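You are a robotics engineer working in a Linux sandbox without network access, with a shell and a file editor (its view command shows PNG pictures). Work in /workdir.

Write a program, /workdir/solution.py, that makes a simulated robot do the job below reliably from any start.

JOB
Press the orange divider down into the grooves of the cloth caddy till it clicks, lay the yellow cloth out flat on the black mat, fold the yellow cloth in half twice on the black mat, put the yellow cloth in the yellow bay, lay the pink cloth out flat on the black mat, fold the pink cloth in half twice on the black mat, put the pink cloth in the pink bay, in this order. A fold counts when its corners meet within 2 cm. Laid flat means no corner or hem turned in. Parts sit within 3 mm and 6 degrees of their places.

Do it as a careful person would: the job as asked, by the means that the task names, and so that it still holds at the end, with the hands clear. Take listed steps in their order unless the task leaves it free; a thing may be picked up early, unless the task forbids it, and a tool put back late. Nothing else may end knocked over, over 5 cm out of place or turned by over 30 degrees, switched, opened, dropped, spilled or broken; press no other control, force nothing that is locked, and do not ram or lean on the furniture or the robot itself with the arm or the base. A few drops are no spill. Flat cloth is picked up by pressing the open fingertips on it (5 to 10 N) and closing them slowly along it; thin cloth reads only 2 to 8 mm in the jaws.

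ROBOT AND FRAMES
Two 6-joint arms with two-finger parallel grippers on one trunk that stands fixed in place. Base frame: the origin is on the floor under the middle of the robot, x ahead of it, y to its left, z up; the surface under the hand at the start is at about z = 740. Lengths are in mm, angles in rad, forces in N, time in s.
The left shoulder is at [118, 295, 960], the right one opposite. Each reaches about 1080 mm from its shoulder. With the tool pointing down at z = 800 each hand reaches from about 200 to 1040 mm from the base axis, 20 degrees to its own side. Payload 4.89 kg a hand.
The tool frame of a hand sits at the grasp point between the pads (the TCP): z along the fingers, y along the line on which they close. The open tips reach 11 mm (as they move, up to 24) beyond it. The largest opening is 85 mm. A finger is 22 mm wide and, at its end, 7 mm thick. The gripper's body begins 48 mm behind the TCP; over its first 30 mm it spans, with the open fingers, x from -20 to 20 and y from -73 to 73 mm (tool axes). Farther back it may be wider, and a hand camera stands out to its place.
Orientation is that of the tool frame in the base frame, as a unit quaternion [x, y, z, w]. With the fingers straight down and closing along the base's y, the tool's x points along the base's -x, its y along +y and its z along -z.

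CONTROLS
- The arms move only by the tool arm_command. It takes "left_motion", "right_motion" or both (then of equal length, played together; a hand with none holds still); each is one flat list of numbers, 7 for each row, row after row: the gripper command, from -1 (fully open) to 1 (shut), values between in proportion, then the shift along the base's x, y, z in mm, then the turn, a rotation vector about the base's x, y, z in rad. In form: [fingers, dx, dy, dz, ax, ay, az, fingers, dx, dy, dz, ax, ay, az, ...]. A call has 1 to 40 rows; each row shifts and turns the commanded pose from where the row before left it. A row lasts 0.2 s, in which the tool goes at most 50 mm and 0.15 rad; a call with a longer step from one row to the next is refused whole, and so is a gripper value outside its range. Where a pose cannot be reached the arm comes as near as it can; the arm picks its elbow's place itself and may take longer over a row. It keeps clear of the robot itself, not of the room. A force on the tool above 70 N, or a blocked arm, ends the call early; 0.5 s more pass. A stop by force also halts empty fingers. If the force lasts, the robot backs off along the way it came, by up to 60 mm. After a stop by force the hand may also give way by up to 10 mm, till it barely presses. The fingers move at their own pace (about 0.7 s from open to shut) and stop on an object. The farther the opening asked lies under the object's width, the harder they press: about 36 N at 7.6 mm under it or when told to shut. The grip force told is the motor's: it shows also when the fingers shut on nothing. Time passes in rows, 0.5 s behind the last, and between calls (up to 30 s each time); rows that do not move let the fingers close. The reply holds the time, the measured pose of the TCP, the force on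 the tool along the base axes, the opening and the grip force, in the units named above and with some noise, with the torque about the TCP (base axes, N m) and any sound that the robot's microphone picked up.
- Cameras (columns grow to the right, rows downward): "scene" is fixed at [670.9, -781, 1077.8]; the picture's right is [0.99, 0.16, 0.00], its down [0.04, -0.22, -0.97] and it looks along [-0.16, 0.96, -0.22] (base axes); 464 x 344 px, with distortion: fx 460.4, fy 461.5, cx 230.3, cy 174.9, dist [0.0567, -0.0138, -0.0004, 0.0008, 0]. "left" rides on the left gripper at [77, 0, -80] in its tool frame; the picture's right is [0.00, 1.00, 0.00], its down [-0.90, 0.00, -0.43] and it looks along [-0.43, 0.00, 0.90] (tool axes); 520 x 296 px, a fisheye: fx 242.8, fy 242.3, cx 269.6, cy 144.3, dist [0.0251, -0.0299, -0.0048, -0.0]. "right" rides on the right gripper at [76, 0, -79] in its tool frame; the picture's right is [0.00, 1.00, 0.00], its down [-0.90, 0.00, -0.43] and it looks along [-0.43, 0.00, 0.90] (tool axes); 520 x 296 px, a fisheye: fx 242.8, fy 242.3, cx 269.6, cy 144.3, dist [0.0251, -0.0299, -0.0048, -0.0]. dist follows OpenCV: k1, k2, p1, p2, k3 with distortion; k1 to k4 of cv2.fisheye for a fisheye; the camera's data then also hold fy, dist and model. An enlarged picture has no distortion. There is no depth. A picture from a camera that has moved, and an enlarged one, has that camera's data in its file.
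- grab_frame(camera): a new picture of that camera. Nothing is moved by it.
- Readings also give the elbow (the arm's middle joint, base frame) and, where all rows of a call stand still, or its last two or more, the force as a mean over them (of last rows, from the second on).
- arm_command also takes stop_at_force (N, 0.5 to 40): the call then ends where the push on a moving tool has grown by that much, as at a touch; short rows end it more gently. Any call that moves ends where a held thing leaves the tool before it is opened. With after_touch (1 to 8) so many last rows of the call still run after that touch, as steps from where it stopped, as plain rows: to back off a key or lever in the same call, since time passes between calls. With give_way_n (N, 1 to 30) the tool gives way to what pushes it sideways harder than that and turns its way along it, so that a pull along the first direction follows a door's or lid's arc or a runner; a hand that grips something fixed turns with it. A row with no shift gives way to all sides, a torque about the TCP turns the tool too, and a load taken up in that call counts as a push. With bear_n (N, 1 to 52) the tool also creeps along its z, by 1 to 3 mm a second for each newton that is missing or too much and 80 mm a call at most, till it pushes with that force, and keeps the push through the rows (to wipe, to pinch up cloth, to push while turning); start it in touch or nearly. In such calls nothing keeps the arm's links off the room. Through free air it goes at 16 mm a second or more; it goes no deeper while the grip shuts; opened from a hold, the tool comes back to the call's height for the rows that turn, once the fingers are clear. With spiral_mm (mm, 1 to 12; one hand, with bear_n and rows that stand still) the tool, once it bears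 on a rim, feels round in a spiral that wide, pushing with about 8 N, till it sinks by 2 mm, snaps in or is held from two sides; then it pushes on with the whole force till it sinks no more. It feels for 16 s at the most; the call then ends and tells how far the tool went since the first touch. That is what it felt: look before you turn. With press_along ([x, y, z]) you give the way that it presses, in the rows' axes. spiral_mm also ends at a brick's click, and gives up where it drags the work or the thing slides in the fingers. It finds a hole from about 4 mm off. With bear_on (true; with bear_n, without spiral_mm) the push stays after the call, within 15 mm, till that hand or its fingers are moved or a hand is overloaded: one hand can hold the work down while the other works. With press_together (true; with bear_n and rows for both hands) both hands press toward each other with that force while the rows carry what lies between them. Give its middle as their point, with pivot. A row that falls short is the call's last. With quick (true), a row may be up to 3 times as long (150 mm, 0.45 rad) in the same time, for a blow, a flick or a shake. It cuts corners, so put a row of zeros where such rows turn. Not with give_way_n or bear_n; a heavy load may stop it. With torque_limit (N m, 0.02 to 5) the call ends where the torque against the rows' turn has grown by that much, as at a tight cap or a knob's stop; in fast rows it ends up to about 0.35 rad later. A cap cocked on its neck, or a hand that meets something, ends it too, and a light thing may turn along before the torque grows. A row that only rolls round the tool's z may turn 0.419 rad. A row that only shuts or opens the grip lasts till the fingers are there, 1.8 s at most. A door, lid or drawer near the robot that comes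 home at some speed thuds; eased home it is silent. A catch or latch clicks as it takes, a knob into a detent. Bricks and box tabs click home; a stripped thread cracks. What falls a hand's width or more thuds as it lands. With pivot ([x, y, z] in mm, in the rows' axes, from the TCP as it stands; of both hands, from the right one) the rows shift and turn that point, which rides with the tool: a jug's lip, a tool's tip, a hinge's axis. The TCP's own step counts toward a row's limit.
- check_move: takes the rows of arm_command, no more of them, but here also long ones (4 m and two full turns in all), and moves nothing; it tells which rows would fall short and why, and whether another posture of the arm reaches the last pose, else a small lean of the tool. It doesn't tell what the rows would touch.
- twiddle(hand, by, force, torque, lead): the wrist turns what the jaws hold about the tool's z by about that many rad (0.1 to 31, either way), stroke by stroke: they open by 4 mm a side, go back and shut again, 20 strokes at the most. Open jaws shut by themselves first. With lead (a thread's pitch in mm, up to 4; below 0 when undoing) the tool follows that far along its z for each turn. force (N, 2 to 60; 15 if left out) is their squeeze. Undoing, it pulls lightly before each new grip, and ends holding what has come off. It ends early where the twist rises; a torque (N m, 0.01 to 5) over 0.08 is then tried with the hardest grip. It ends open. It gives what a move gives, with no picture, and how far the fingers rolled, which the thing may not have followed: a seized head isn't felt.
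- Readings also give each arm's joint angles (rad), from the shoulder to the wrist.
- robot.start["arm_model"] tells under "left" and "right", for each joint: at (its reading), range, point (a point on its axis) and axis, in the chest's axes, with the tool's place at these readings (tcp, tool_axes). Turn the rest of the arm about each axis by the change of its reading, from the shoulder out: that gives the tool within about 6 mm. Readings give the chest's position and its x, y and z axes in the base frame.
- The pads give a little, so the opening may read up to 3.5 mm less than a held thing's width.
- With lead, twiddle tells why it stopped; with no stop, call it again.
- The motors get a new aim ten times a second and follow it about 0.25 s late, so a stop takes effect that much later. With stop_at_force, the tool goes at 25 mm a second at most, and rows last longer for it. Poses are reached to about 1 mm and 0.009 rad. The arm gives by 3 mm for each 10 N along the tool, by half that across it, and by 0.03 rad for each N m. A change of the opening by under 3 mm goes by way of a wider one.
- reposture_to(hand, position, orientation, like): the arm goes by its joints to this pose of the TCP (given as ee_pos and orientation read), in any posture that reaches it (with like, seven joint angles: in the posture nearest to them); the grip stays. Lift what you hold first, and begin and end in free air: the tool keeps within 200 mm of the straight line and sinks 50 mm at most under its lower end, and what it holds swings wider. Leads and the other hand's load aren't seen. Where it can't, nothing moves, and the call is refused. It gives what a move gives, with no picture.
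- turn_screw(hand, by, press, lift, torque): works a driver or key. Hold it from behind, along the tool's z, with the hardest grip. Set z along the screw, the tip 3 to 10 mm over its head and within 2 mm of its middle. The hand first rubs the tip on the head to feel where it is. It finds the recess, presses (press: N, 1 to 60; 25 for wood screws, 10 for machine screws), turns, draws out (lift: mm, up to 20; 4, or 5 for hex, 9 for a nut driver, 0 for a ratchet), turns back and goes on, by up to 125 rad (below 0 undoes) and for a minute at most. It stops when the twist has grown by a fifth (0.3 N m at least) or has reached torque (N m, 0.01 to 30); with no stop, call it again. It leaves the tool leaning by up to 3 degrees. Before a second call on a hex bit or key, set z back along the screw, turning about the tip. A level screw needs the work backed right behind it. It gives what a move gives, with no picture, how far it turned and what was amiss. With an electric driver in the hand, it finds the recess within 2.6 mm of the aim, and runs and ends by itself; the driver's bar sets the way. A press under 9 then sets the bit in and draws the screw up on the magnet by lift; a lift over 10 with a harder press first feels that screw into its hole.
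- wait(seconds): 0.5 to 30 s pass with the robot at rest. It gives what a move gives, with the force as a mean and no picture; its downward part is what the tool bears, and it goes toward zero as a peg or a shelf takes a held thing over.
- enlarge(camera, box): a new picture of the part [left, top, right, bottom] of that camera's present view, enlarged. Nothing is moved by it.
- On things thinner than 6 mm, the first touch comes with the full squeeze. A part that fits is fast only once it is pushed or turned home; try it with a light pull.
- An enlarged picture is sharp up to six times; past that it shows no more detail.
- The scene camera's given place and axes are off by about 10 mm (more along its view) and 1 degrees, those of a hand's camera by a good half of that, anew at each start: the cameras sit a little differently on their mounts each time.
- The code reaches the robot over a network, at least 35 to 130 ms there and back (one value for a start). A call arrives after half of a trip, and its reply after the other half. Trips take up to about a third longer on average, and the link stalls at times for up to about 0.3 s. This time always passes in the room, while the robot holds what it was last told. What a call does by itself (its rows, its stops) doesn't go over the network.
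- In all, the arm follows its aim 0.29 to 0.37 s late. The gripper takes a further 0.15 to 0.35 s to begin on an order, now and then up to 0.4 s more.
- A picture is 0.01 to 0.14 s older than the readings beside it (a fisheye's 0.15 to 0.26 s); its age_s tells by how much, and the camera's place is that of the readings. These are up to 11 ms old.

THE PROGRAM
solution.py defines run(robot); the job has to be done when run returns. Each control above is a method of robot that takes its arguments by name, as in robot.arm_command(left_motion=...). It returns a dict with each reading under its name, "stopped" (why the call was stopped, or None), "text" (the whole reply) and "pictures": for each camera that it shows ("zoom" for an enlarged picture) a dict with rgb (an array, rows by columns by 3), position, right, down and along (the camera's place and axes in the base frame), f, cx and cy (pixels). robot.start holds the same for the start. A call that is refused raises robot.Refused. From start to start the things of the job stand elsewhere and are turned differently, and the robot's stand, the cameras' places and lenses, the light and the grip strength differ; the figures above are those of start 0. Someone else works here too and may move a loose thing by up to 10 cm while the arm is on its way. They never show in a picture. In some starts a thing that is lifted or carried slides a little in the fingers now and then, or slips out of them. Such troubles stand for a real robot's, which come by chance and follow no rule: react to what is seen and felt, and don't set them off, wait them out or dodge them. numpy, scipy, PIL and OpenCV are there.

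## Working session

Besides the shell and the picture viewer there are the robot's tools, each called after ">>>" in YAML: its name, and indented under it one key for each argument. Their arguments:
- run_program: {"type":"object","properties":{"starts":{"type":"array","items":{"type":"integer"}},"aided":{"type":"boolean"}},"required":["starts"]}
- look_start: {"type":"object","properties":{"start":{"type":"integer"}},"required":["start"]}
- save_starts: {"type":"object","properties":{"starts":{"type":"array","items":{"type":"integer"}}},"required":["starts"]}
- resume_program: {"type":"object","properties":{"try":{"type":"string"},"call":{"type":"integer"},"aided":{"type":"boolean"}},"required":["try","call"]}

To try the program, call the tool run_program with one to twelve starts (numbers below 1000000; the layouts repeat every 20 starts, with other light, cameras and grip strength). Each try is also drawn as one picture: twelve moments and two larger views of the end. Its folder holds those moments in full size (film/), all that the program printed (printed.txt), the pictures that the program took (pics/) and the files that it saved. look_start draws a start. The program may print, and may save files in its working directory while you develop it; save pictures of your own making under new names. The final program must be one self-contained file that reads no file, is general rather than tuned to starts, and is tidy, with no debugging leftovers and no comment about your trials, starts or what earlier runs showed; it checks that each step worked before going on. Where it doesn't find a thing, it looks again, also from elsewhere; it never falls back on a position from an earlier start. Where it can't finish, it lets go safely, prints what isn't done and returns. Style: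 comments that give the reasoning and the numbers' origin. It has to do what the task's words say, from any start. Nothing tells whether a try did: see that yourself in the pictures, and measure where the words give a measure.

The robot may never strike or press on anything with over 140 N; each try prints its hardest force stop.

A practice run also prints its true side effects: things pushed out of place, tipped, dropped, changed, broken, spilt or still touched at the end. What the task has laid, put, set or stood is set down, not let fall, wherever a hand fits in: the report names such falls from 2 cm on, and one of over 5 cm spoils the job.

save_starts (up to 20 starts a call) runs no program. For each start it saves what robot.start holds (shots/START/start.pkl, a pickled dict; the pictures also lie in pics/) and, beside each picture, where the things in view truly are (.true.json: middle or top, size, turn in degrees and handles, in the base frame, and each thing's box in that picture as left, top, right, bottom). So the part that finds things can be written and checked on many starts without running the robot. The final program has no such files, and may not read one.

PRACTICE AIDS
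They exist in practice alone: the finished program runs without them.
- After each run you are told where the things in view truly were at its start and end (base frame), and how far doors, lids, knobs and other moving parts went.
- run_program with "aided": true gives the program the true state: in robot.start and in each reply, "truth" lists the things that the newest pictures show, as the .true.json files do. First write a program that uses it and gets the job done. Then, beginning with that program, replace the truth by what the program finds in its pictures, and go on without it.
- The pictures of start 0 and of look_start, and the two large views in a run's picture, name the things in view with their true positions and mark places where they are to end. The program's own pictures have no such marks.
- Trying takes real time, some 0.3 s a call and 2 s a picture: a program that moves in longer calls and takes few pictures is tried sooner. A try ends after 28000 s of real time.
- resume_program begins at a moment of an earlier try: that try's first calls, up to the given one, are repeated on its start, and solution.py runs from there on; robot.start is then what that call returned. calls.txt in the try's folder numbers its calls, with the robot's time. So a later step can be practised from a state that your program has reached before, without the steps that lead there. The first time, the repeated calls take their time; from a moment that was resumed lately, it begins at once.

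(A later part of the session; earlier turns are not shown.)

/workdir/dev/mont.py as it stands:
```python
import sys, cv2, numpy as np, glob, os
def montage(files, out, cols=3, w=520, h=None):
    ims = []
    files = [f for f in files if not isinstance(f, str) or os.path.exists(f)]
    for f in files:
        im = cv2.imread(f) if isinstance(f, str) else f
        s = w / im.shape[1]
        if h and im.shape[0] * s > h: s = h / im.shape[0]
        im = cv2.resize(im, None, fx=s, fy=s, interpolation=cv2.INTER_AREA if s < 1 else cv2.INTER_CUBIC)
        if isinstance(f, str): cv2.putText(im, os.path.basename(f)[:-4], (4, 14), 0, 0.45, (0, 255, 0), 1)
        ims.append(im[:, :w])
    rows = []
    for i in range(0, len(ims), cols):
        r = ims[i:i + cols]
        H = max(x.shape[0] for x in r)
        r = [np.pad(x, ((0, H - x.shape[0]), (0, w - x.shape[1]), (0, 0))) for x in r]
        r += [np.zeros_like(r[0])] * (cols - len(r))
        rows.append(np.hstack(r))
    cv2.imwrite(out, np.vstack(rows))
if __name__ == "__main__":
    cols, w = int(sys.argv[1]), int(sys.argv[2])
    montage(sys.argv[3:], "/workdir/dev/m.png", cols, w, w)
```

```bash
cd /workdir/dev && cat src/h_spread.py src/i_fold.py src/j_bay.py
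```

```text
class Cloth:
    """One cloth: finds it with the left camera, and spreads it by sliding its corners apart."""

    INSET = 16.0        # the shut fingertips, 22 by 14 mm, then lie wholly on the corner
    HOLD_IN = 35.0

    def __init__(self, bench, colour):
        self.bench, self.arms, self.colour = bench, bench.arms, colour
        self.last_seen = None
        yaw = wrap(bench.mat.yaw, math.pi / 2)
        self.ahead, self.aside = toward(yaw), across(toward(yaw))
        # As near the right arm as the mat allows, less a margin, or that arm could not reach the hems.
        self.place = bench.mat.middle - (bench.mat.half.min() - CLOTH_SIDE / 2 - 18.0) * (self.ahead + self.aside)
        self.yard = bench.mat.middle - 50.0 * self.ahead

    def outline(self, view, middle, half, height=2.0, cell=1.0, hand="left"):
        plan = Plan(view, self.bench.table + height, middle, half, cell)
        return cloth_outline(plan, self.bench.neutral[hand], self.colour, self.bench.caddy, 0.05 * half ** 2)

    def spot(self, view, neutral):
        # Even folded twice it covers 150 mm square; smaller things of its colour are something else.
        return cloth_outline(whole_table(view, self.bench.table + 10), neutral, self.colour, self.bench.caddy, 12000)

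    def see(self, near=None, half=240.0, height=2.0):
        """The whole outline, from above. Where the cloth is not, or only in part, it looks again."""
        self.bench.park("right")
        near = self.last_seen if near is None else near
        for _ in range(4):
            if near is None:
                near = self.bench.search("left", self.spot, f"{self.colour} cloth", 520).middle
            found = self.outline(self.bench.look("left", near, half, 0.0, 160 + 1.4 * half, 0.15), near, half + 30, height)
            near = self.last_seen = None if found is None else found.middle
            if found is not None and found.whole:
                return found
            half = min(half + 40.0, 280.0)
        raise Trouble(f"the {self.colour} cloth cannot be seen whole")

    def still_there(self, hand, on, off):
        """Whether, seen from just above, the cloth covers the points on and leaves the points off bare."""
        view = self.bench.eyes.wide(hand)
        mask = colour_mask(view.rgb, self.bench.neutral[hand], self.colour)
        covered = sample(mask, view.pixels(self.bench.over([*on, *off], 2))) > 0.5
        return covered[:len(on)].all() and not covered[len(on):].any()

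    def slide(self, corner, inward, goal, goal_inward):
        """Presses the shut fingertips on a corner and slides it to a goal, turning it on the way."""
        arms, reach = self.arms, self.bench.reach
        start, end = corner + self.INSET * inward, goal + self.INSET * goal_inward
        twist = wrap(heading(goal_inward) - heading(inward))
        bearing = arms.bearing("left", start)
        yaw = bearing + wrap(heading(inward) + twist / 2 - math.pi / 2 - bearing, math.pi) - twist / 2
        arms.go({"left": reach("left", start, 80, yaw)}, opening=0.0)           # over the highest heap
        if not self.still_there("left", [start], [corner - 14 * inward]):
            log("TROUBLE not there")
            return
        arms.go({"left": reach("left", start, 4, yaw)}, speed=150)
        arms.stand(["left"], [0.0] * 4, bear_n=6)
        there = reach("left", end, 0, yaw + twist)
        there = raised(there, arms.aim["left"].p[2] - reach("left", start, 0, yaw).p[2])
        arms.play(arms.rows_through({"left": [there]}, 110), bear_n=6)
        arms.go({"left": raised(arms.aim["left"], 90)})

    @staticmethod
    def matched(corners, goals):
        """The corners in the order that turns the cloth least; one that lies on a goal already keeps it."""
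        def cost(order):
            ways = np.linalg.norm(order - goals, axis=1)
            return np.sum(ways ** 2) - 200.0 ** 2 * np.sum(ways < 12)

        return min((np.roll(corners, n, axis=0) for n in range(4)), key=cost)

    @staticmethod
    def lies_flat(outline, corners):
        """A turned corner is blunt and shortens two sides; a turned hem or a pleat takes away from the area."""
        sides = np.linalg.norm(corners - np.roll(corners, 1, axis=0), axis=1)
        return (sides.min() > CLOTH_SIDE - 11 and outline.area > 0.955 * CLOTH_SIDE ** 2
                and all(abs(outline.wedge(corner, 26)[1] - math.pi / 2) < 0.45 for corner in corners))

    def spread(self):
        """Slides corner after corner to a square on the mat until the cloth lies flat there; returns its corners."""
        goals = square(self.place, CLOTH_SIDE / 2 - 1, heading(self.ahead))
        outline = self.see(half=190.0)
        # Cloth can be pulled but not pushed, so the two corners that lead the way go first, the nearer one before.
        turns = list(np.argsort(goals @ (outline.middle - self.place)))
        turns[:2] = sorted(turns[:2], key=lambda n: goals[n] @ self.ahead)
        for count in range(14):
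            corners = self.matched(outline.corners(), goals)
            log("corners", corners, outline.area)
            misses = np.linalg.norm(corners - goals, axis=1)
            if misses.max() < 12 and self.lies_flat(outline, corners):
                log("RESULT flat", count)
                return corners
            astray = [n for n in turns if misses[n] > 6] or turns
            # A corner that does not show clearly waits out the first round: the others may draw it out.
            clear = [n for n in astray if outline.squareness(corners[n]) > 0.25]
            n = clear[0] if clear and count in (1, 2) else astray[0]
            inward = unit(outline.wedge(corners[n])[0] + unit(outline.middle - corners[n]))
            self.slide(corners[n], inward, goals[n], unit(self.place - goals[n]))
            turns.append(turns.pop(turns.index(n)))
            # Dragged by a corner, the cloth trails half its diagonal behind it.
            trailing = goals[n] + 0.7 * CLOTH_SIDE * unit(outline.middle - goals[n])
            outline = self.see(trailing, 240.0 if np.linalg.norm(trailing - self.place) > 15 else 200.0)
        raise Trouble(f"the {self.colour} cloth will not lie flat")

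    def hang(self, grips, height):
        """Pinches the top ply alone, which narrow jaws do where they touch no other, and lifts it."""
        pinch = Pinch(self.bench, grips)
        pinch.hover(30.0, 60)
        pinch.gather(30.0, 6)
        pinch.carry([(pinch.middle, height)])

    def lay_lengthwise(self):
        """Lets the cloth hang free from the left hand, and lays it along the mat's diagonal."""
        way = unit(self.ahead + self.aside)
        depth = CLOTH_DIAGONAL - self.HOLD_IN
        # Halfway round first, so that the wrist takes the side on which it has room.
        Pinch(self.bench, {"left": Grip(self.place, heading(way) - math.pi / 2, UPRIGHT)}).carry(
            [(self.yard - 150 * way, depth + 30)], 180)
        Pinch(self.bench, {"left": Grip(self.yard + 177 * way, heading(way), UPRIGHT)}).lay_out(way, depth)
        return self.see(self.yard, 240)

    def shake_out(self, outline):
        """Opens a cloth that is folded or tangled in any way."""
        def grip(out, yaw):
            return Grip(outline.tip(out, 2 * self.HOLD_IN) - self.HOLD_IN * out, yaw, UPRIGHT)

        way = unit(self.ahead + self.aside)
        side, yaw = across(way), heading(way)
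        for out in (way, -way, -way, -way):
            if np.ptp(outline.points @ way) > CLOTH_DIAGONAL - 35 and np.ptp(outline.points @ side) < 300:
                break
            self.hang({"left": grip(out, heading(out))}, 150)
            outline = self.lay_lengthwise()
            log("RESULT kite", int(np.ptp(outline.points @ way)), int(np.ptp(outline.points @ side)))
        ends = {"right": grip(-way, yaw), "left": grip(way, yaw)}
        self.hang(ends, 150)
        half = np.linalg.norm(ends["left"].xy - ends["right"].xy) / 2 - 3
        Pinch(self.bench, {"right": Grip(self.yard - half * way, yaw, UPRIGHT),
                           "left": Grip(self.yard + half * way, yaw, UPRIGHT)}).lay_out(-side, CLOTH_DIAGONAL / 2 + 15)
        outline = self.see(self.yard, 240)
        log("RESULT tri", int(outline.area / 900))
        self.hang({"right": grip(-way, yaw), "left": grip(side, heading(-side))}, 150)
        half = CLOTH_DIAGONAL / 2 - self.HOLD_IN - 8
        Pinch(self.bench, {"right": Grip(self.yard - half * way, yaw, UPRIGHT),
                           "left": Grip(self.yard + half * side, heading(-side), UPRIGHT)}).lay_out(-self.ahead, CLOTH_SIDE - 10)
        self.last_seen = self.yard


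class Folding(Cloth):
    """Folds a cloth by lifting it along its middle line: the halves hang level and are laid down together."""

    TILT, TWIST, DRAG = 14.0, (0.0, 0.0), 135.0

    def take(self, pinch, opening, force, beyond, height=45.0):
        """Pinches the cloth up, once a last look has shown it under the left hand and not at the point beyond."""
        pinch.hover(opening, height)
        grip = pinch.grips["left"].xy
        if not self.still_there("left", [grip + 8 * unit(grip - beyond)], [beyond]):
            raise Trouble(f"the {self.colour} cloth has been moved")
        pinch.gather(opening, force)

    def frame(self, outline, half):
        """The corners of a folded cloth, the near right one first, and the direction of its sides that run ahead."""
        corners = self.matched(outline.corners(), square(outline.middle, np.array(half), heading(self.ahead)))
        return corners, unit(corners[1] + corners[2] - corners[0] - corners[3])

    def fold_once(self, corners):
        """The hands take the middles of the near and the far hem; the crease ends up on the right."""
        near, far = (corners[0] + corners[3]) / 2, (corners[1] + corners[2]) / 2
        along = unit(far - near)
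        aside, yaw = across(along), heading(along)
        pinch = Pinch(self.bench, {"right": Grip(near + 13 * along, yaw, UPRIGHT),
                                   "left": Grip(far - 12 * along, yaw, UPRIGHT)})
        self.take(pinch, 40.0, 7, far + 14 * along)
        start = pinch.middle
        pinch.carry([(start, 60)])
        pinch.grips["right"] = Grip(near + 10 * along, yaw, -0.15 * along)
        end = start + ((self.place - start) @ aside - 113) * aside
        pinch.carry([(start + 32 * aside, 160), (end + 220 * aside, 160)])
        pinch.carry([(end + 148 * aside, 110), (end + 48 * aside, 26), (end, 9)], 100)
        self.arms.stand(HANDS, [30.0])
        pinch.move([(end, 5), (end - 40 * aside, 5)], 40, 30.0)
        pinch.withdraw(30.0)
        strip = self.see(end + 62 * aside, 180)
        log("RESULT f1", offsets(2), *self.sizes(strip, (150, 75)))
        return strip

    def sizes(self, outline, half):
        along = self.frame(outline, half)[1]
        return [int(outline.breadth(way)) for way in (along, -along, across(along), -across(along))] + [int(outline.area / 100)]

    def hems(self, point, along):
        """A point on the open side of the strip, and that side's direction, from close by."""
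        aside = across(along)
        near = self.close_outline(point, heading(-aside), 190, Eyes.SLANT)
        first, second = (near.farthest(point + way * along, aside, 4) for way in (-23, 23))
        return (first + second) / 2, unit(second - first)

    def close_outline(self, point, yaw, distance, slant):
        near = self.outline(self.bench.look("left", point, 55, yaw, distance, slant), point, 45, 1, 0.25)
        if near is None:
            raise Trouble(f"the {self.colour} cloth has been moved")
        return near

    def fold_again(self, strip):
        corners, along = self.frame(strip, (150, 75))
        aside = across(along)
        crease = strip.farthest((corners[0] + corners[1]) / 2, -aside, 25)
        hem, hem_way = self.hems(strip.farthest((corners[2] + corners[3]) / 2, aside, 25), along)
        outward = across(hem_way)
        pinch = Pinch(self.bench, {"left": Grip(hem - 11.2 * outward, heading(-outward), -0.5 * outward),
                                   "right": Grip(crease + 13 * aside, heading(aside), 0.1 * aside)})

        def station(way, height, tilt, back=0.0):
            heights = {"left": height, "right": height + tilt * self.TILT}
            return pinch.middle + way * along, heights, {"left": 0.7 * back * along, "right": 0.4 * back * along}

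        self.take(pinch, 40.0, 7, hem + 12 * outward, 30)
        pinch.carry([station(0, 55, 0.3)])
        if not self.still_there("left", [], [hem - way * aside for way in (15, 30, 45)]):
            log("TROUBLE ply")
        for hand, twist in zip(HANDS, self.TWIST):
            pinch.grips[hand] = pinch.grips[hand]._replace(yaw=pinch.grips[hand].yaw + twist)
        pinch.carry([station(0, 80, 0.5), station(32, 165, 1), station(self.DRAG, 165, 1)])
        pinch.carry([station(self.DRAG - 67, 110, 1, 0.3), station(self.DRAG - 167, 26, 0.5, 1), station(-140, 10, 0, 1)], 100)
        pinch.withdraw(26.0)
        packet = self.see(pinch.middle - 80 * along, 130, 4)
        log("RESULT f2", offsets(), *self.sizes(packet, (75, 75)))
        return packet


class ClothJob(Folding):
    """Takes one cloth from its heap to its bay."""

    HOLD = 22.0
    HANG = 179.0

    def lift(self, packet):
        out = unit(self.ahead + self.aside)
        stack = self.close_outline(packet.tip(out, 5) - 15 * out, -1.0, 200, 0.15).tip(out, 25)
        pinch = Pinch(self.bench, {"left": Grip(stack - self.HOLD * out, heading(-out), UPRIGHT)})
        self.take(pinch, WIDE_OPEN, 9, stack + 6 * out)
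        thickness = self.arms.width("left")
        pinch.carry([(pinch.middle - back * out, height) for back, height in ((11, 54), (45, 125), (107, 199), (125, 219))])
        log("RESULT z", offsets(3, self.bench))
        return thickness

    def put_away(self, packet):
        bench, arms = self.bench, self.arms
        bench.find_bay_again(self.colour)
        bench.park("right")
        thickness = self.lift(packet)
        bay, outward = bench.caddy.bay(self.colour), bench.caddy.outward(self.colour)
        way = -unit(outward + np.sign(across(outward) @ (bench.mat.middle - bay)) * across(outward))
        yaw = min(heading(-way), 1.95)

        def hang(xy, yaw):
            Pinch(bench, {"left": Grip(xy, yaw, UPRIGHT)}).carry([(xy, 220)])

        hang((bench.mat.middle + bay - 190 * way) / 2, -0.8)
        hang(bay - 190 * way, min(yaw, 0.785))
        pinch = Pinch(bench, {"left": Grip(bay, yaw, UPRIGHT)})

        def stations(*rows):
            return [(bay + ahead * way, height, {"left": lean * way}) for ahead, height, lean in rows]

        pinch.carry(stations((-195, 215, 0), (-195, 170, 0)))
        if arms.width("left") < 0.5 * thickness:
            raise Trouble("a ply has slipped out of the jaws")
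        pinch.carry(stations((-150, 125, 0), (-90, 90, 0.15), (-30, 70, 0.4), (30, 55, 0.6), (65, 35, 0.6), (86, 8, 0.6)), 80)
        log("RESULT d", arms.width("left"), offsets(4, bench))
        pinch.withdraw(30.0, 35, 30)
        arms.stand(["left"], [0.0])
        pinch.move(stations((86, 70, 0.45)))
        pinch.move(stations((86, 7, 0.45)), 40)
        pinch.move(stations((86, 130, 0.45)), 100)
        arms.go({"left": bench.reach("left", bay, 170, 0.5)})
        bench.look("left", bay, 150, -0.5, 380, 0.05)
        log("RESULT bay", offsets())

    def run(self):
        self.put_away(self.fold_again(self.fold_once(self.spread())))
```

```bash
cd /workdir/dev && cat n.py e29.py e32.py dbg.py tail.py mk.sh
```

```text
class X(ClothJob):
    def f1(self, corners, lean=0, shift=(0, 0), lead=0, early=False, trim=None):
        near, far = (corners[0] + corners[3]) / 2, (corners[1] + corners[2]) / 2
        along = unit(far - near); aside, yaw = across(along), heading(along)
        near = near + shift[0] * aside; far = far + shift[1] * aside
        pinch = Pinch(self.bench, {"right": Grip(near + 13 * along, yaw, UPRIGHT), "left": Grip(far - 12 * along, yaw, UPRIGHT)})
        self.take(pinch, 40.0, 7, far + 14 * along)
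        start = pinch.middle
        pinch.carry([(start, 60)])
        pinch.grips["right"] = Grip(near + 10 * along - lead * aside + lead * lead / 550 * along, yaw, -0.15 * along)
        end = start + ((self.place - start) @ aside - 113) * aside
        K = lambda k: dict.fromkeys(HANDS, -k * lean * aside)
        pinch.carry([(start + 32 * aside, 160), (end + 220 * aside, 160)])
        pinch.carry([(end + 148 * aside, 110, K(.3))] + ([(end + 100 * aside, 12)] if early else [(end + 48 * aside, 26, K(1))]), 100)
        pinch.grips["right"] = Grip(near + 10 * along, yaw, -0.15 * along)
        if lean:
            pinch.carry([(end - 10 * aside, 10, K(1))], 100); pinch.withdraw(26.0)
        else:
            pinch.carry([(end, 9)], 100)
            self.arms.stand(HANDS, [30.0]); pinch.move([(end, 5), (end - 40 * aside, 5)], 40, 30.0); pinch.withdraw(30.0)
        strip = self.see(end + 62 * aside, 180)
        log("RESULT f1", offsets(2), int(TRUTH[NAMES[0]]['top_z'] - 740))
        if trim:
            C, along = self.frame(strip, (150, 75)); aside = across(along)
            for x in trim[0]:
                p = Pinch(self.bench, {"left": Grip(strip.farthest((C[0] + C[1]) / 2 + x * along, -aside, 10) + trim[1] * aside, heading(along), UPRIGHT)})
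                p.hover(30, 30); self.arms.go(p.poses(p.middle, 4, opening=30), 100)
                self.arms.stand(["left"], [30.] * 6, bear_n=5, press_along=DOWN); self.arms.stand(["left"], [trim[2]], bear_n=5, press_along=DOWN); p.withdraw(trim[2], 30, 10)
            strip = self.see(end + 62 * aside, 180); log("RESULT tr", offsets(2))
        return strip
    def f2(self, strip, drift=0, ahead=0, inset=13, slack=0, top=165, early=False):
        for inside in self.INS:
            corners, along = self.frame(strip, (150, 75)); aside = across(along)
            crease = strip.farthest((corners[0] + corners[1]) / 2, -aside, 25)
            hem, hem_way = self.hems(strip.farthest((corners[2] + corners[3]) / 2, aside, 25), along)
            outward = across(hem_way)
            G = {"left": Grip(hem - (9.2 + inside) * outward, heading(-outward), -0.5 * outward), "right": Grip(crease + inset * aside, heading(aside), 0.1 * aside)}
            pinch = Pinch(self.bench, dict(G))
            try:
                self.take(pinch, 40.0, 7, hem + 12 * outward, 30)
                if self.arms.width("left") > 3.05 or inside == self.INS[-1]: break
            except Trouble as t: log("TROUBLE", t)
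            self.arms.stand(HANDS, [45.], bear_n=5, press_along=DOWN); pinch.withdraw(45.); strip = self.see(strip.middle, 180); log("RESULT re", offsets(2))
        def station(way, height, tilt, back=0.0, y=0):
            return pinch.middle + way * along + y * aside, {"left": height, "right": height + tilt * self.TILT}, {"left": 0.7 * back * along, "right": 0.4 * back * along}
        pinch.carry([station(0, 55, 0.3)])
        pinch.grips["left"] = G["left"]._replace(xy=G["left"].xy + ahead * along - (slack + ahead * ahead / 250) * aside)
        pinch.carry([station(0, 80, 0.5), station(32, top, 1), station(135, top, 1, 0, max(0, -drift))])
        pinch.carry([station(68, 110, 1, 0.3, abs(drift) / 2), station(20, 14, .5, 1, max(0, drift)) if early else station(-32, 26, 0.5, 1, max(0, drift)), station(-140, 10, 0, 1, max(0, drift))], 100)
        pinch.withdraw(26.0)
        packet = self.see(pinch.middle - 80 * along + max(0, drift) * aside, 130, 4)
        log("RESULT f2", offsets(), self.sizes(packet, (75, 75))[0])
        return packet
    def sq(self, packet, mode):
        along = self.frame(packet, (75, 75))[1]; out = unit(along + across(along))
        stack = self.close_outline(packet.tip(out, 5) - 15 * out, -1.0, 200, 0.15).tip(out, 25)
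        p = Pinch(self.bench, {"left": Grip(stack - self.HOLD * out, heading(-out), UPRIGHT)})
        self.take(p, WIDE_OPEN, 9, stack + 6 * out)
        S = lambda *rows: [(p.middle + w * out, h, {"left": k * out}) for w, h, k in rows]
        p.carry(S(*[((0, 50, .3), (30, 45, .6), (70, 5, .6)), ((-11, 54, 0), (-45, 125, 0), (-107, 190, 0), (-60, 130, .3), (10, 55, .6), (70, 5, .6))][mode]), 100)
        p.withdraw(30., 35, 30); self.arms.stand(["left"], [0.])
        p.move(S((70, 60, .45))); p.move(S((70, 3, .45)), 40); p.move(S((70, 80, .45)), 100)
        packet = self.see(packet.middle + 70 * out, 130, 4); log("RESULT sq", offsets(), self.sizes(packet, (75, 75))[0])
        return packet
def run(robot):
    b, k = quick(robot, True)
    for n, colour in enumerate(CLOTHS):
        NAMES[:] = [colour + " cloth"]
        f = ClothJob(b, colour); v = (k + 2 * n) % 4
        f.TWIST = [(0, 0), (.15, .15), (.3, .3), (.3, 0)][v]
        log("VARIANT |", f"T{v}", colour[0])
        f.run()
    b.park("left")
def run(robot):
    b, k = quick(robot)
    NAMES[:] = ["yellow cloth"]; f = X(b, "yellow"); v = k % 4
    log("VARIANT |", f"V{v} E{k // 4 % 2}", "y")
    o = f.fold_once(f.spread())
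    f.INS = (9,) if v == 2 else (.7, -.5, -1.5)
    if v: o = f.f2(o, early=True)
    if v == 3:
        f.lift(o); p = Pinch(b, {"left": Grip(f.yard, -.8, UPRIGHT)}); p.carry([(f.yard, 200), (f.yard, 25)]); p.withdraw(40.); o = f.see(f.yard)
    f.shake_out(o)
    log("RESULT open", int(f.see().area / 900), offsets()[-8:])
    f.INS = (.7, -.5, -1.5)
    f.f2(f.fold_once(f.spread()), early=True)


# ---- development only ----
import time, pickle, os
_L = [[436.7, 448.2, 1047.8], [493.1, 585.8, 988.6], [411.3, 499.3, 1044.5], [466.9, 559.4, 1011.8], [433.0, 485.6, 1080.8], [392.5, 511.4, 1013.6], [436.9, 638.6, 1019.3], [499.0, 604.6, 983.6], [450.2, 514.6, 1058.0], [343.8, 497.7, 1066.5], [420.5, 447.7, 1072.9], [453.5, 604.3, 989.5], [425.9, 505.8, 1071.2], [348.3, 521.9, 1087.3], [412.4, 475.4, 1016.3], [476.6, 524.7, 1040.1], [416.8, 522.2, 1000.6], [454.1, 486.3, 1071.6], [391.8, 445.6, 1076.5], [451.8, 513.0, 1087.0]]
_AM = {'left': {'point': [[60.0, 420.0, 0.0]]}, 'right': {'point': [[60.0, -420.0, 0.0]]}}

_D = [(620,-181),(673,-190),(620,-191),(780,-194),(726,-195),(632,-184),(607,-171),(612,-170),(648,-204),(644,-168),(707,-206),(750,-177)]
def layout_index():
    return int(np.argmin(np.linalg.norm(np.array(_D) - FIRST["handled divider"]["centre"][:2], axis=1)))
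FIRST = {}
def start_index(robot):
    return int(np.argmin(np.linalg.norm(np.array(_L) - robot.start["left_ee_pos"], axis=1)))
_T0 = time.time()
TRUTH = {}
NAMES = ["yellow cloth"]
_N = [0]
_NOW = [0.0]
def fmt(v):
    if isinstance(v, (float, np.floating)): return f"{v:.2f}"
    if isinstance(v, np.ndarray): return str(np.round(v, 2 if np.abs(v).max(initial=0) < 10 else 1).tolist())
    return str(v)
def log(*a):
    with open("log.txt", "a") as f: f.write(" ".join(fmt(v) for v in a) + "\n")
def _note(r):
    for t in r.get("truth", []) or []:
        TRUTH[t["name"]] = t; FIRST.setdefault(t["name"], t)
        if t["name"] in NAMES:
            if "own_corners" in t: log("      TRUE", t["name"], np.array(t["own_corners"]).astype(int).tolist(), "top", int(t["top_z"]), "open", t["lies_open"], {k: v for k, v in t.items() if k not in ("name", "own_corners", "top_z", "lies_open", "corners")})
            else: log("      TRUE", t["name"], t.get("centre"), t.get("yaw"), t.get("tilt"), t.get("foot_top_z"))
class Spy:
    def __init__(self, robot):
        self._r = robot; self.start = dict(robot.start); self.Refused = robot.Refused; self.n = 0
        if "left_ee_pos" not in self.start: self.start = dict(robot.wait(seconds=0.5)); self.n = 1
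        self.start.setdefault("arm_model", _AM)
        _note(self.start)
    def __getattr__(self, name):
        fn = getattr(self._r, name)
        def call(**kw):
            self.n += 1
            try: r = fn(**kw)
            except self.Refused as e:
                log("    REFUSED", name, e); raise
            if "time_s" in r:
                _NOW[0] = r["time_s"]
                s = f"    #{self.n} [{r['time_s']:.0f}s real {time.time()-_T0:.0f}]"
                for h in HANDS:
                    if h + "_motion" in kw or kw.get("hand") == h:
                        s += f" {h[0].upper()} n={len(kw.get(h+'_motion',[]))//7} p={r[h+'_ee_pos']} F={r.get(h+'_mean force', r[h+'_ft_force'])} w={r[h+'_width']} g={r[h+'_gripper_force']}"
                ex = {k: v for k, v in r.items() if not (k.startswith(("left_", "right_", "left j", "right j", "chest", "stopped")) or k in ("text", "time_s", "truth", "pictures"))}
                log(s, ("STOP " + r["stopped"][:130]) if r["stopped"] else "", ex or "")
            elif name == "check_move":
                if "every row" not in r["text"]: log("    check", r["text"][:200])
            else: _note(r)
            return r
        return call
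_view0 = Eyes._view
def _view(self, hand, picture):
    v = _view0(self, hand, picture)
    os.makedirs("v", exist_ok=True)
    _N[0] += 1
    name = f"v/{_N[0]:03d}_{hand[0]}"
    cv2.imwrite(name + ".png", picture["rgb"][:, :, ::-1])
    pickle.dump(({k: x for k, x in picture.items() if k != "rgb"}, self.mount[hand].copy(), tuple(v.tool), v.opening, dict(TRUTH)), open(name + ".pkl", "wb"))
    log("    view", name)
    v.name = name
    return v
Eyes._view = _view
_SC = {}
def side(robot, P, half=200):
    if "p" not in _SC: _SC["p"] = robot.grab_frame(camera="scene")["pictures"]["scene"]
    pic = _SC["p"]
    d = np.array(P, float) - pic["position"]; z = d @ pic["along"]
    u, v = pic["cx"] + pic["f"] * (d @ pic["right"]) / z, pic["cy"] + pic["f"] * (d @ pic["down"]) / z
    r = half * pic["f"] / z
    try: rr = robot.enlarge(camera="scene", box=[int(max(0, u - r)), int(max(0, v - .74 * r)), int(min(464, u + r)), int(min(344, v + .74 * r))])
    except robot.Refused: return
    _N[0] += 1
    os.makedirs("v", exist_ok=True)
    cv2.imwrite(f"v/{_N[0]:03d}_s.png", rr["pictures"]["zoom"]["rgb"][:, :, ::-1])
    log("    view", f"v/{_N[0]:03d}_s")
def load_view(path):
    path = path[:-4] if path.endswith((".png", ".pkl")) else path
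    pic, mount, tool, opening, truth = pickle.load(open(path + ".pkl", "rb"))
    pic["rgb"] = cv2.imread(path + ".png")[:, :, ::-1].copy()
    if not mount.any(): mount = np.concatenate([told_axes(pic).T @ (pic["position"] - tool[0]), np.zeros(3)])
    v = View(pic, mount, Pose(*tool), opening); v.truth = truth; v.name = path; v.mount0 = mount
    return v
def I(v): return np.round(v).astype(int).tolist()
def spread_of(C): return int(max(np.linalg.norm(a - b) for a in C for b in C))
def truth(): return np.array(TRUTH[NAMES[0]]["own_corners"], float) - [0, 0, 740]
def offsets(mode=0, bench=None):
    if not TRUTH: return ""
    if bench: bench.eyes.robot.grab_frame(camera="left")
    T = truth()
    if mode == 2: return f"{I((T[0] - T[1])[:2])}{I((T[3] - T[2])[:2])}"
    if mode == 4: return f"S{spread_of(T)}"
    if mode == 3: return f"S{spread_of(T)}"
    return f"{I((T - T[2])[[0, 1, 3], :2])} S{spread_of(T)} h{int(TRUTH[NAMES[0]]['top_z'] - 740)} a{int(100 * TRUTH[NAMES[0]]['lies_open'])}"
def quick(robot, divider=False):
    robot = Spy(robot); NAMES[:] = []
    b = Bench(robot); b.survey_mat(); b.survey_caddy()
    if divider: DividerJob(b).run()
    return b, layout_index()

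_run = run
def run(robot):
    try: _run(robot)
    except Exception as e:
        import traceback
        log("CRASH", repr(e)[:200]); log(traceback.format_exc())
#!/bin/bash
# usage: mk.sh experiment.py  -> builds a development solution.py and lib.py
cd /workdir/dev
cat src/*.py dbg.py > lib.py
cat lib.py "$@" tail.py > ../solution.py
python3 -m py_compile ../solution.py && date
```

```bash
cd /workdir/dev && cat res.sh res2.sh bays.sh pick.py sub.py; ls ../runs | tail -5; ./res2.sh 038 | cut -c1-330
```

```text
#!/bin/bash
# res.sh run  -> short results
for d in $(ls -d /workdir/runs/$1_* | sort -V); do echo "= ${d##*start}" $(grep -E "^(VARIANT|DIVIDER|RESULT|TROUBLE|PINCH|CRASH)" $d/log.txt | sed 's/\.0\b//g; s/RESULT//; s/; the commanded.*//; s/stopped in row//; s/: the held thing left the tool/ lost/; s/, /,/g' | cut -c1-${2:-100}); done
#!/bin/bash
/workdir/dev/res.sh $1 200 | awk -F'VARIANT \\|' '{split($1,a," "); if(NF==1) print $0; for(i=2;i<=NF;i++) print $i, "=" a[2]}' | sed 's/PINCH/P/g; s/  */ /g; s/\[\[/[/g; s/\]\]/]/g; s/\],\[/][/g; s/\] \[/][/g' | sort
#!/bin/bash
cd /workdir/dev; python3 pick.py $1 8 190 $(./res2.sh $1 | grep " y " | sed 's/.*=//' | tr '\n' ',' | sed 's/,$//') "RESULT bay:0:0" "RESULT bay:0:1"
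import sys, glob, re
from mont import montage
# pick.py run cols width starts pattern:offset:occurrence ...
run, cols, w = sys.argv[1], int(sys.argv[2]), int(sys.argv[3])
files = []
for s in sys.argv[4].split(','):
    d = f'/workdir/runs/{run}_start{s}'
    L = open(d + '/log.txt').read().split('\n')
    for spec in sys.argv[5:]:
        pat, off, occ = spec.split(':')
        hits = [i for i, l in enumerate(L) if re.match(pat, l)]
        if int(occ) >= len(hits): continue
        n = sum('view v/' in l for l in L[:hits[int(occ)]]) + int(off)
        files += glob.glob(f'{d}/v/{n:03d}_*.png')
montage(files, '/workdir/dev/m.png', cols, w, w)
def sub(path, old, new):
    s = open(path).read(); assert s.count(old) == 1, (path, old, s.count(old)); open(path, 'w').write(s.replace(old, new))
041_start327
041_start328
041_start329
041_start330
041_start331
 T0 p flat 4 P 2.8 2.7 f1 [-3,6][-3,1] 151 152 305 306 450 P 4.1 3.9 TROUBLE ply f2 [-7,8][0,2][-4,3] S11 h17 a28 157 152 154 154 230 P 6.6 z S16 d 4.00 S13 bay [6,-8][3,-4][1,3] S13 h35 a25 =286
 T0 p flat 4 P 2.8 2.8 f1 [-3,7][-2,0] 151 152 305 304 450 P 4.9 3.8 f2 [-8,13][-1,3][-5,9] S15 h19 a28 153 152 153 155 231 P 6.1 z S15 d 4.90 S8 bay [6,4][2,0][2,0] S7 h27 a26 =282
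 T0 p flat 4 P 2.9 2.7 f1 [-3,6][-3,0] 151 152 306 303 449 P 4 3.5 f2 [-12,15][-4,6][-8,5] S19 h24 a28 163 153 155 155 233 P 6.2 z S9 d 4.20 S9 bay [-9,-3][1,2][7,9] S20 h30 a25 =290
 T0 y flat 3 P 2.4 2.2 f1 [-4,8][-2,2] 150 152 304 303 446 P 3.9 5.2 f2 [-9,14][-2,6][-8,8] S17 h18 a28 156 150 156 155 230 P 7.2 z S17 d 6.20 S20 bay [-6,-3][-3,-3][7,-6] S15 h19 a27 =280
 T0 y flat 3 P 2.7 3.7 f1 [-1,7][-1,0] 150 152 305 303 450 P 4.3 3.6 f2 [-5,14][-1,6][-5,7] S15 h16 a27 158 154 153 155 232 P 4.8 z S15 d 4.10 S14 bay [-5,-8][-2,-2][1,-7] S9 h20 a26 =288
 T0 y flat 5 P 3.1 3.8 f1 [-3,7][-3,1] 151 153 306 306 451 P 4.7 3.4 TROUBLE ply f2 [-9,12][-2,2][-9,7] S15 h19 a28 155 152 157 157 233 P 5.3 z S23 d 4.30 S20 bay [6,-13][2,-4][7,-7] S16 h21 a27 =284
 T1 p flat 4 P 2.4 2 f1 [1,11][-2,2] 151 152 304 307 448 P 3.9 3.1 f2 [-10,22][-3,10][-4,8] S24 h23 a28 167 150 153 156 237 P 5.9 z S13 d 4.50 S9 bay [13,-3][10,-2][5,-4] S13 h37 a23 =291
 T1 p flat 4 P 3.1 2.7 f1 [-3,7][-2,2] 152 152 306 305 453 P 4.4 2.7 f2 [-6,14][0,6][0,9] S15 h26 a26 156 152 152 152 230 P 5.9 z S14 d 3.90 S20 bay [6,-5][0,-5][10,-3] S11 h31 a25 =287
 T1 p flat 4 P 3.8 3.7 f1 [-3,8][-4,0] 151 152 305 303 450 P 4 4 f2 [-5,10][0,3][1,0] S12 h16 a28 159 153 151 154 231 P 6.5 z S21 d 3.90 S28 bay [8,-4][5,0][3,6] S15 h22 a26 =283
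 T1 y flat 3 P 2.7 2.7 f1 [-3,7][-1,3] 152 153 306 306 452 P 4.2 3.6 TROUBLE ply f2 [-6,13][4,-2][-3,6] S18 h28 a27 154 153 155 161 233 P 4.8 z S15 d 4.10 S11 bay [-3,-1][-2,3][5,-5] S11 h22 a26 =285
 T1 y flat 3 P 2.9 2.4 f1 [-2,10][-1,1] 151 152 306 305 450 P 3.9 3.5 f2 [-5,12][0,3][-2,5] S13 h17 a27 158 153 152 156 229 P 5.6 z S20 d 4.60 S19 bay [-2,-10][0,-4][6,-5] S12 h28 a26 =281
 T1 y flat 3 P 2.9 2.6 f1 [-1,7][-2,2] 151 153 306 307 452 P 4.9 3.6 f2 [-9,19][-3,8][-5,8] S21 h16 a28 163 154 155 155 233 P 4.8 z S19 d 4.00 S24 bay [-6,-6][-2,-4][0,-6] S10 h21 a26 =289
 T2 p flat 4 P 2.4 2.4 f1 [-3,9][-3,1] 151 151 303 305 446 P 5.3 4 f2 [-10,12][0,6][-4,6] S15 h16 a27 157 151 154 154 228 P 6.7 z S17 d 4.50 S12 bay [6,-3][2,-3][-4,-1] S10 h27 a26 =280
 T2 p flat 4 P 2.8 2.2 f1 [-3,5][-3,1] 151 152 306 305 451 P 5 4.5 f2 [-11,17][-2,8][-4,5] S20 h17 a28 164 151 154 155 233 P 5.9 z S20 d 4.20 S12 bay [15,5][12,0][2,3] S16 h20 a27 =288
 T2 p flat 4 P 3 2.9 f1 [-5,5][-5,1] 151 152 307 305 451 P 3.6 3.1 f2 [-5,9][-1,3][5,1] S13 h26 a27 158 155 154 149 225 P 5 z S18 d 3.80 S16 bay [12,2][9,4][4,3] S13 h30 a26 =284
 T2 y flat 3 P 2.6 2.5 f1 [-2,7][-2,6] 150 153 306 308 445 P 2.8 4.4 f2 [-36,65][2,6][-37,61] S74 h36 a30 129 149 149 157 253 P 2.8 z S32 d 2.80 S63 bay [37,-71][-6,-3][34,-64] S80 h40 a28 =290
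 T2 y flat 3 P 2.6 3.4 f1 [-1,12][2,2] 151 152 306 304 448 P 3.5 3.8 f2 [-6,13][1,6][1,2] S14 h19 a27 160 152 152 154 230 P 6.1 z S23 d 5.20 S26 bay [0,-12][-1,-6][2,-2] S13 h34 a23 =282
 T2 y flat 3 P 3.6 2.6 f1 [-1,9][0,1] 151 152 306 304 447 P 4.7 4 f2 [-9,16][-1,7][-2,6] S18 h18 a27 160 151 153 155 229 P 6.5 z S22 d 4.90 S19 bay [0,-10][-3,-5][4,-5] S11 h19 a27 =286
 T3 p flat 4 P 2.3 2.7 f1 [-2,8][-1,2] 152 152 306 308 453 P 4.2 3.5 TROUBLE ply f2 [-12,18][-2,7][-5,6] S21 h17 a28 166 152 154 155 237 P 5.9 z S23 d 4.60 S27 bay [10,2][-1,-1][4,3] S11 h23 a26 =285
 T3 p flat 4 P 2.7 2.4 f1 [-1,9][-1,2] 151 152 305 307 452 P 3.2 3 f2 [-9,11][-1,4][0,2] S14 h20 a27 161 152 152 154 231 P 6.2 z S16 d 4.60 S28 bay [0,0][-1,-1][8,2] S10 h24 a27 =281
 T3 p flat 4 P 2.7 3 f1 [-2,7][-1,1] 151 152 306 307 452 P 4.6 3.6 f2 [-8,13][-1,5][-2,3] S15 h17 a27 161 152 152 155 233 P 6.2 z S20 d 3.80 S26 bay [9,-4][6,-1][5,5] S12 h19 a27 =289
 T3 y flat 3 P 2.8 2.7 f1 [-2,8][1,1] 150 152 304 302 447 P 4.7 5 f2 [-7,15][-2,6][-2,4] S16 h17 a28 162 151 152 155 231 P 4.9 z S17 d 3.90 S13 bay [-1,-6][-1,-2][1,-2] S6 h20 a26 =291
 T3 y flat 3 P 5 3.5 f1 [-3,6][-2,1] 149 152 303 301 444 P 3.3 3.9 f2 [-9,14][-3,7][1,-1] S18 h18 a28 164 151 152 152 230 P 7.1 z S19 d 5.40 S28 bay [-5,-9][-2,-5][7,0] S18 h19 a27 =283
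 T3 y flat 9 P 2.9 2.7 f1 [-6,7][-1,5] 150 153 306 306 451 P 2.4 4.4 f2 [-43,78][2,16][-42,73] S89 h34 a30 119 106 125 163 259 P 2.8 z S40 d 2.50 S45 bay [20,-36][4,-21][33,-48] S58 h33 a28 =287
```

```bash
cd /workdir/dev && ./bays.sh 038; grep -h "^DIVIDER" ../runs/038_*/log.txt | cut -c1-150 | head -5
```

```text
DIVIDER ['snap'] [-0.4, -2.52, -0.31]
DIVIDER ['snap'] [-0.02, 0.74, -0.81]
DIVIDER ['snap'] [0.58, 0.21, -0.21]
DIVIDER ['snap'] [0.82, 0.63, -5.33]
DIVIDER ['snap'] [1.57, -1.32, -0.81]
```

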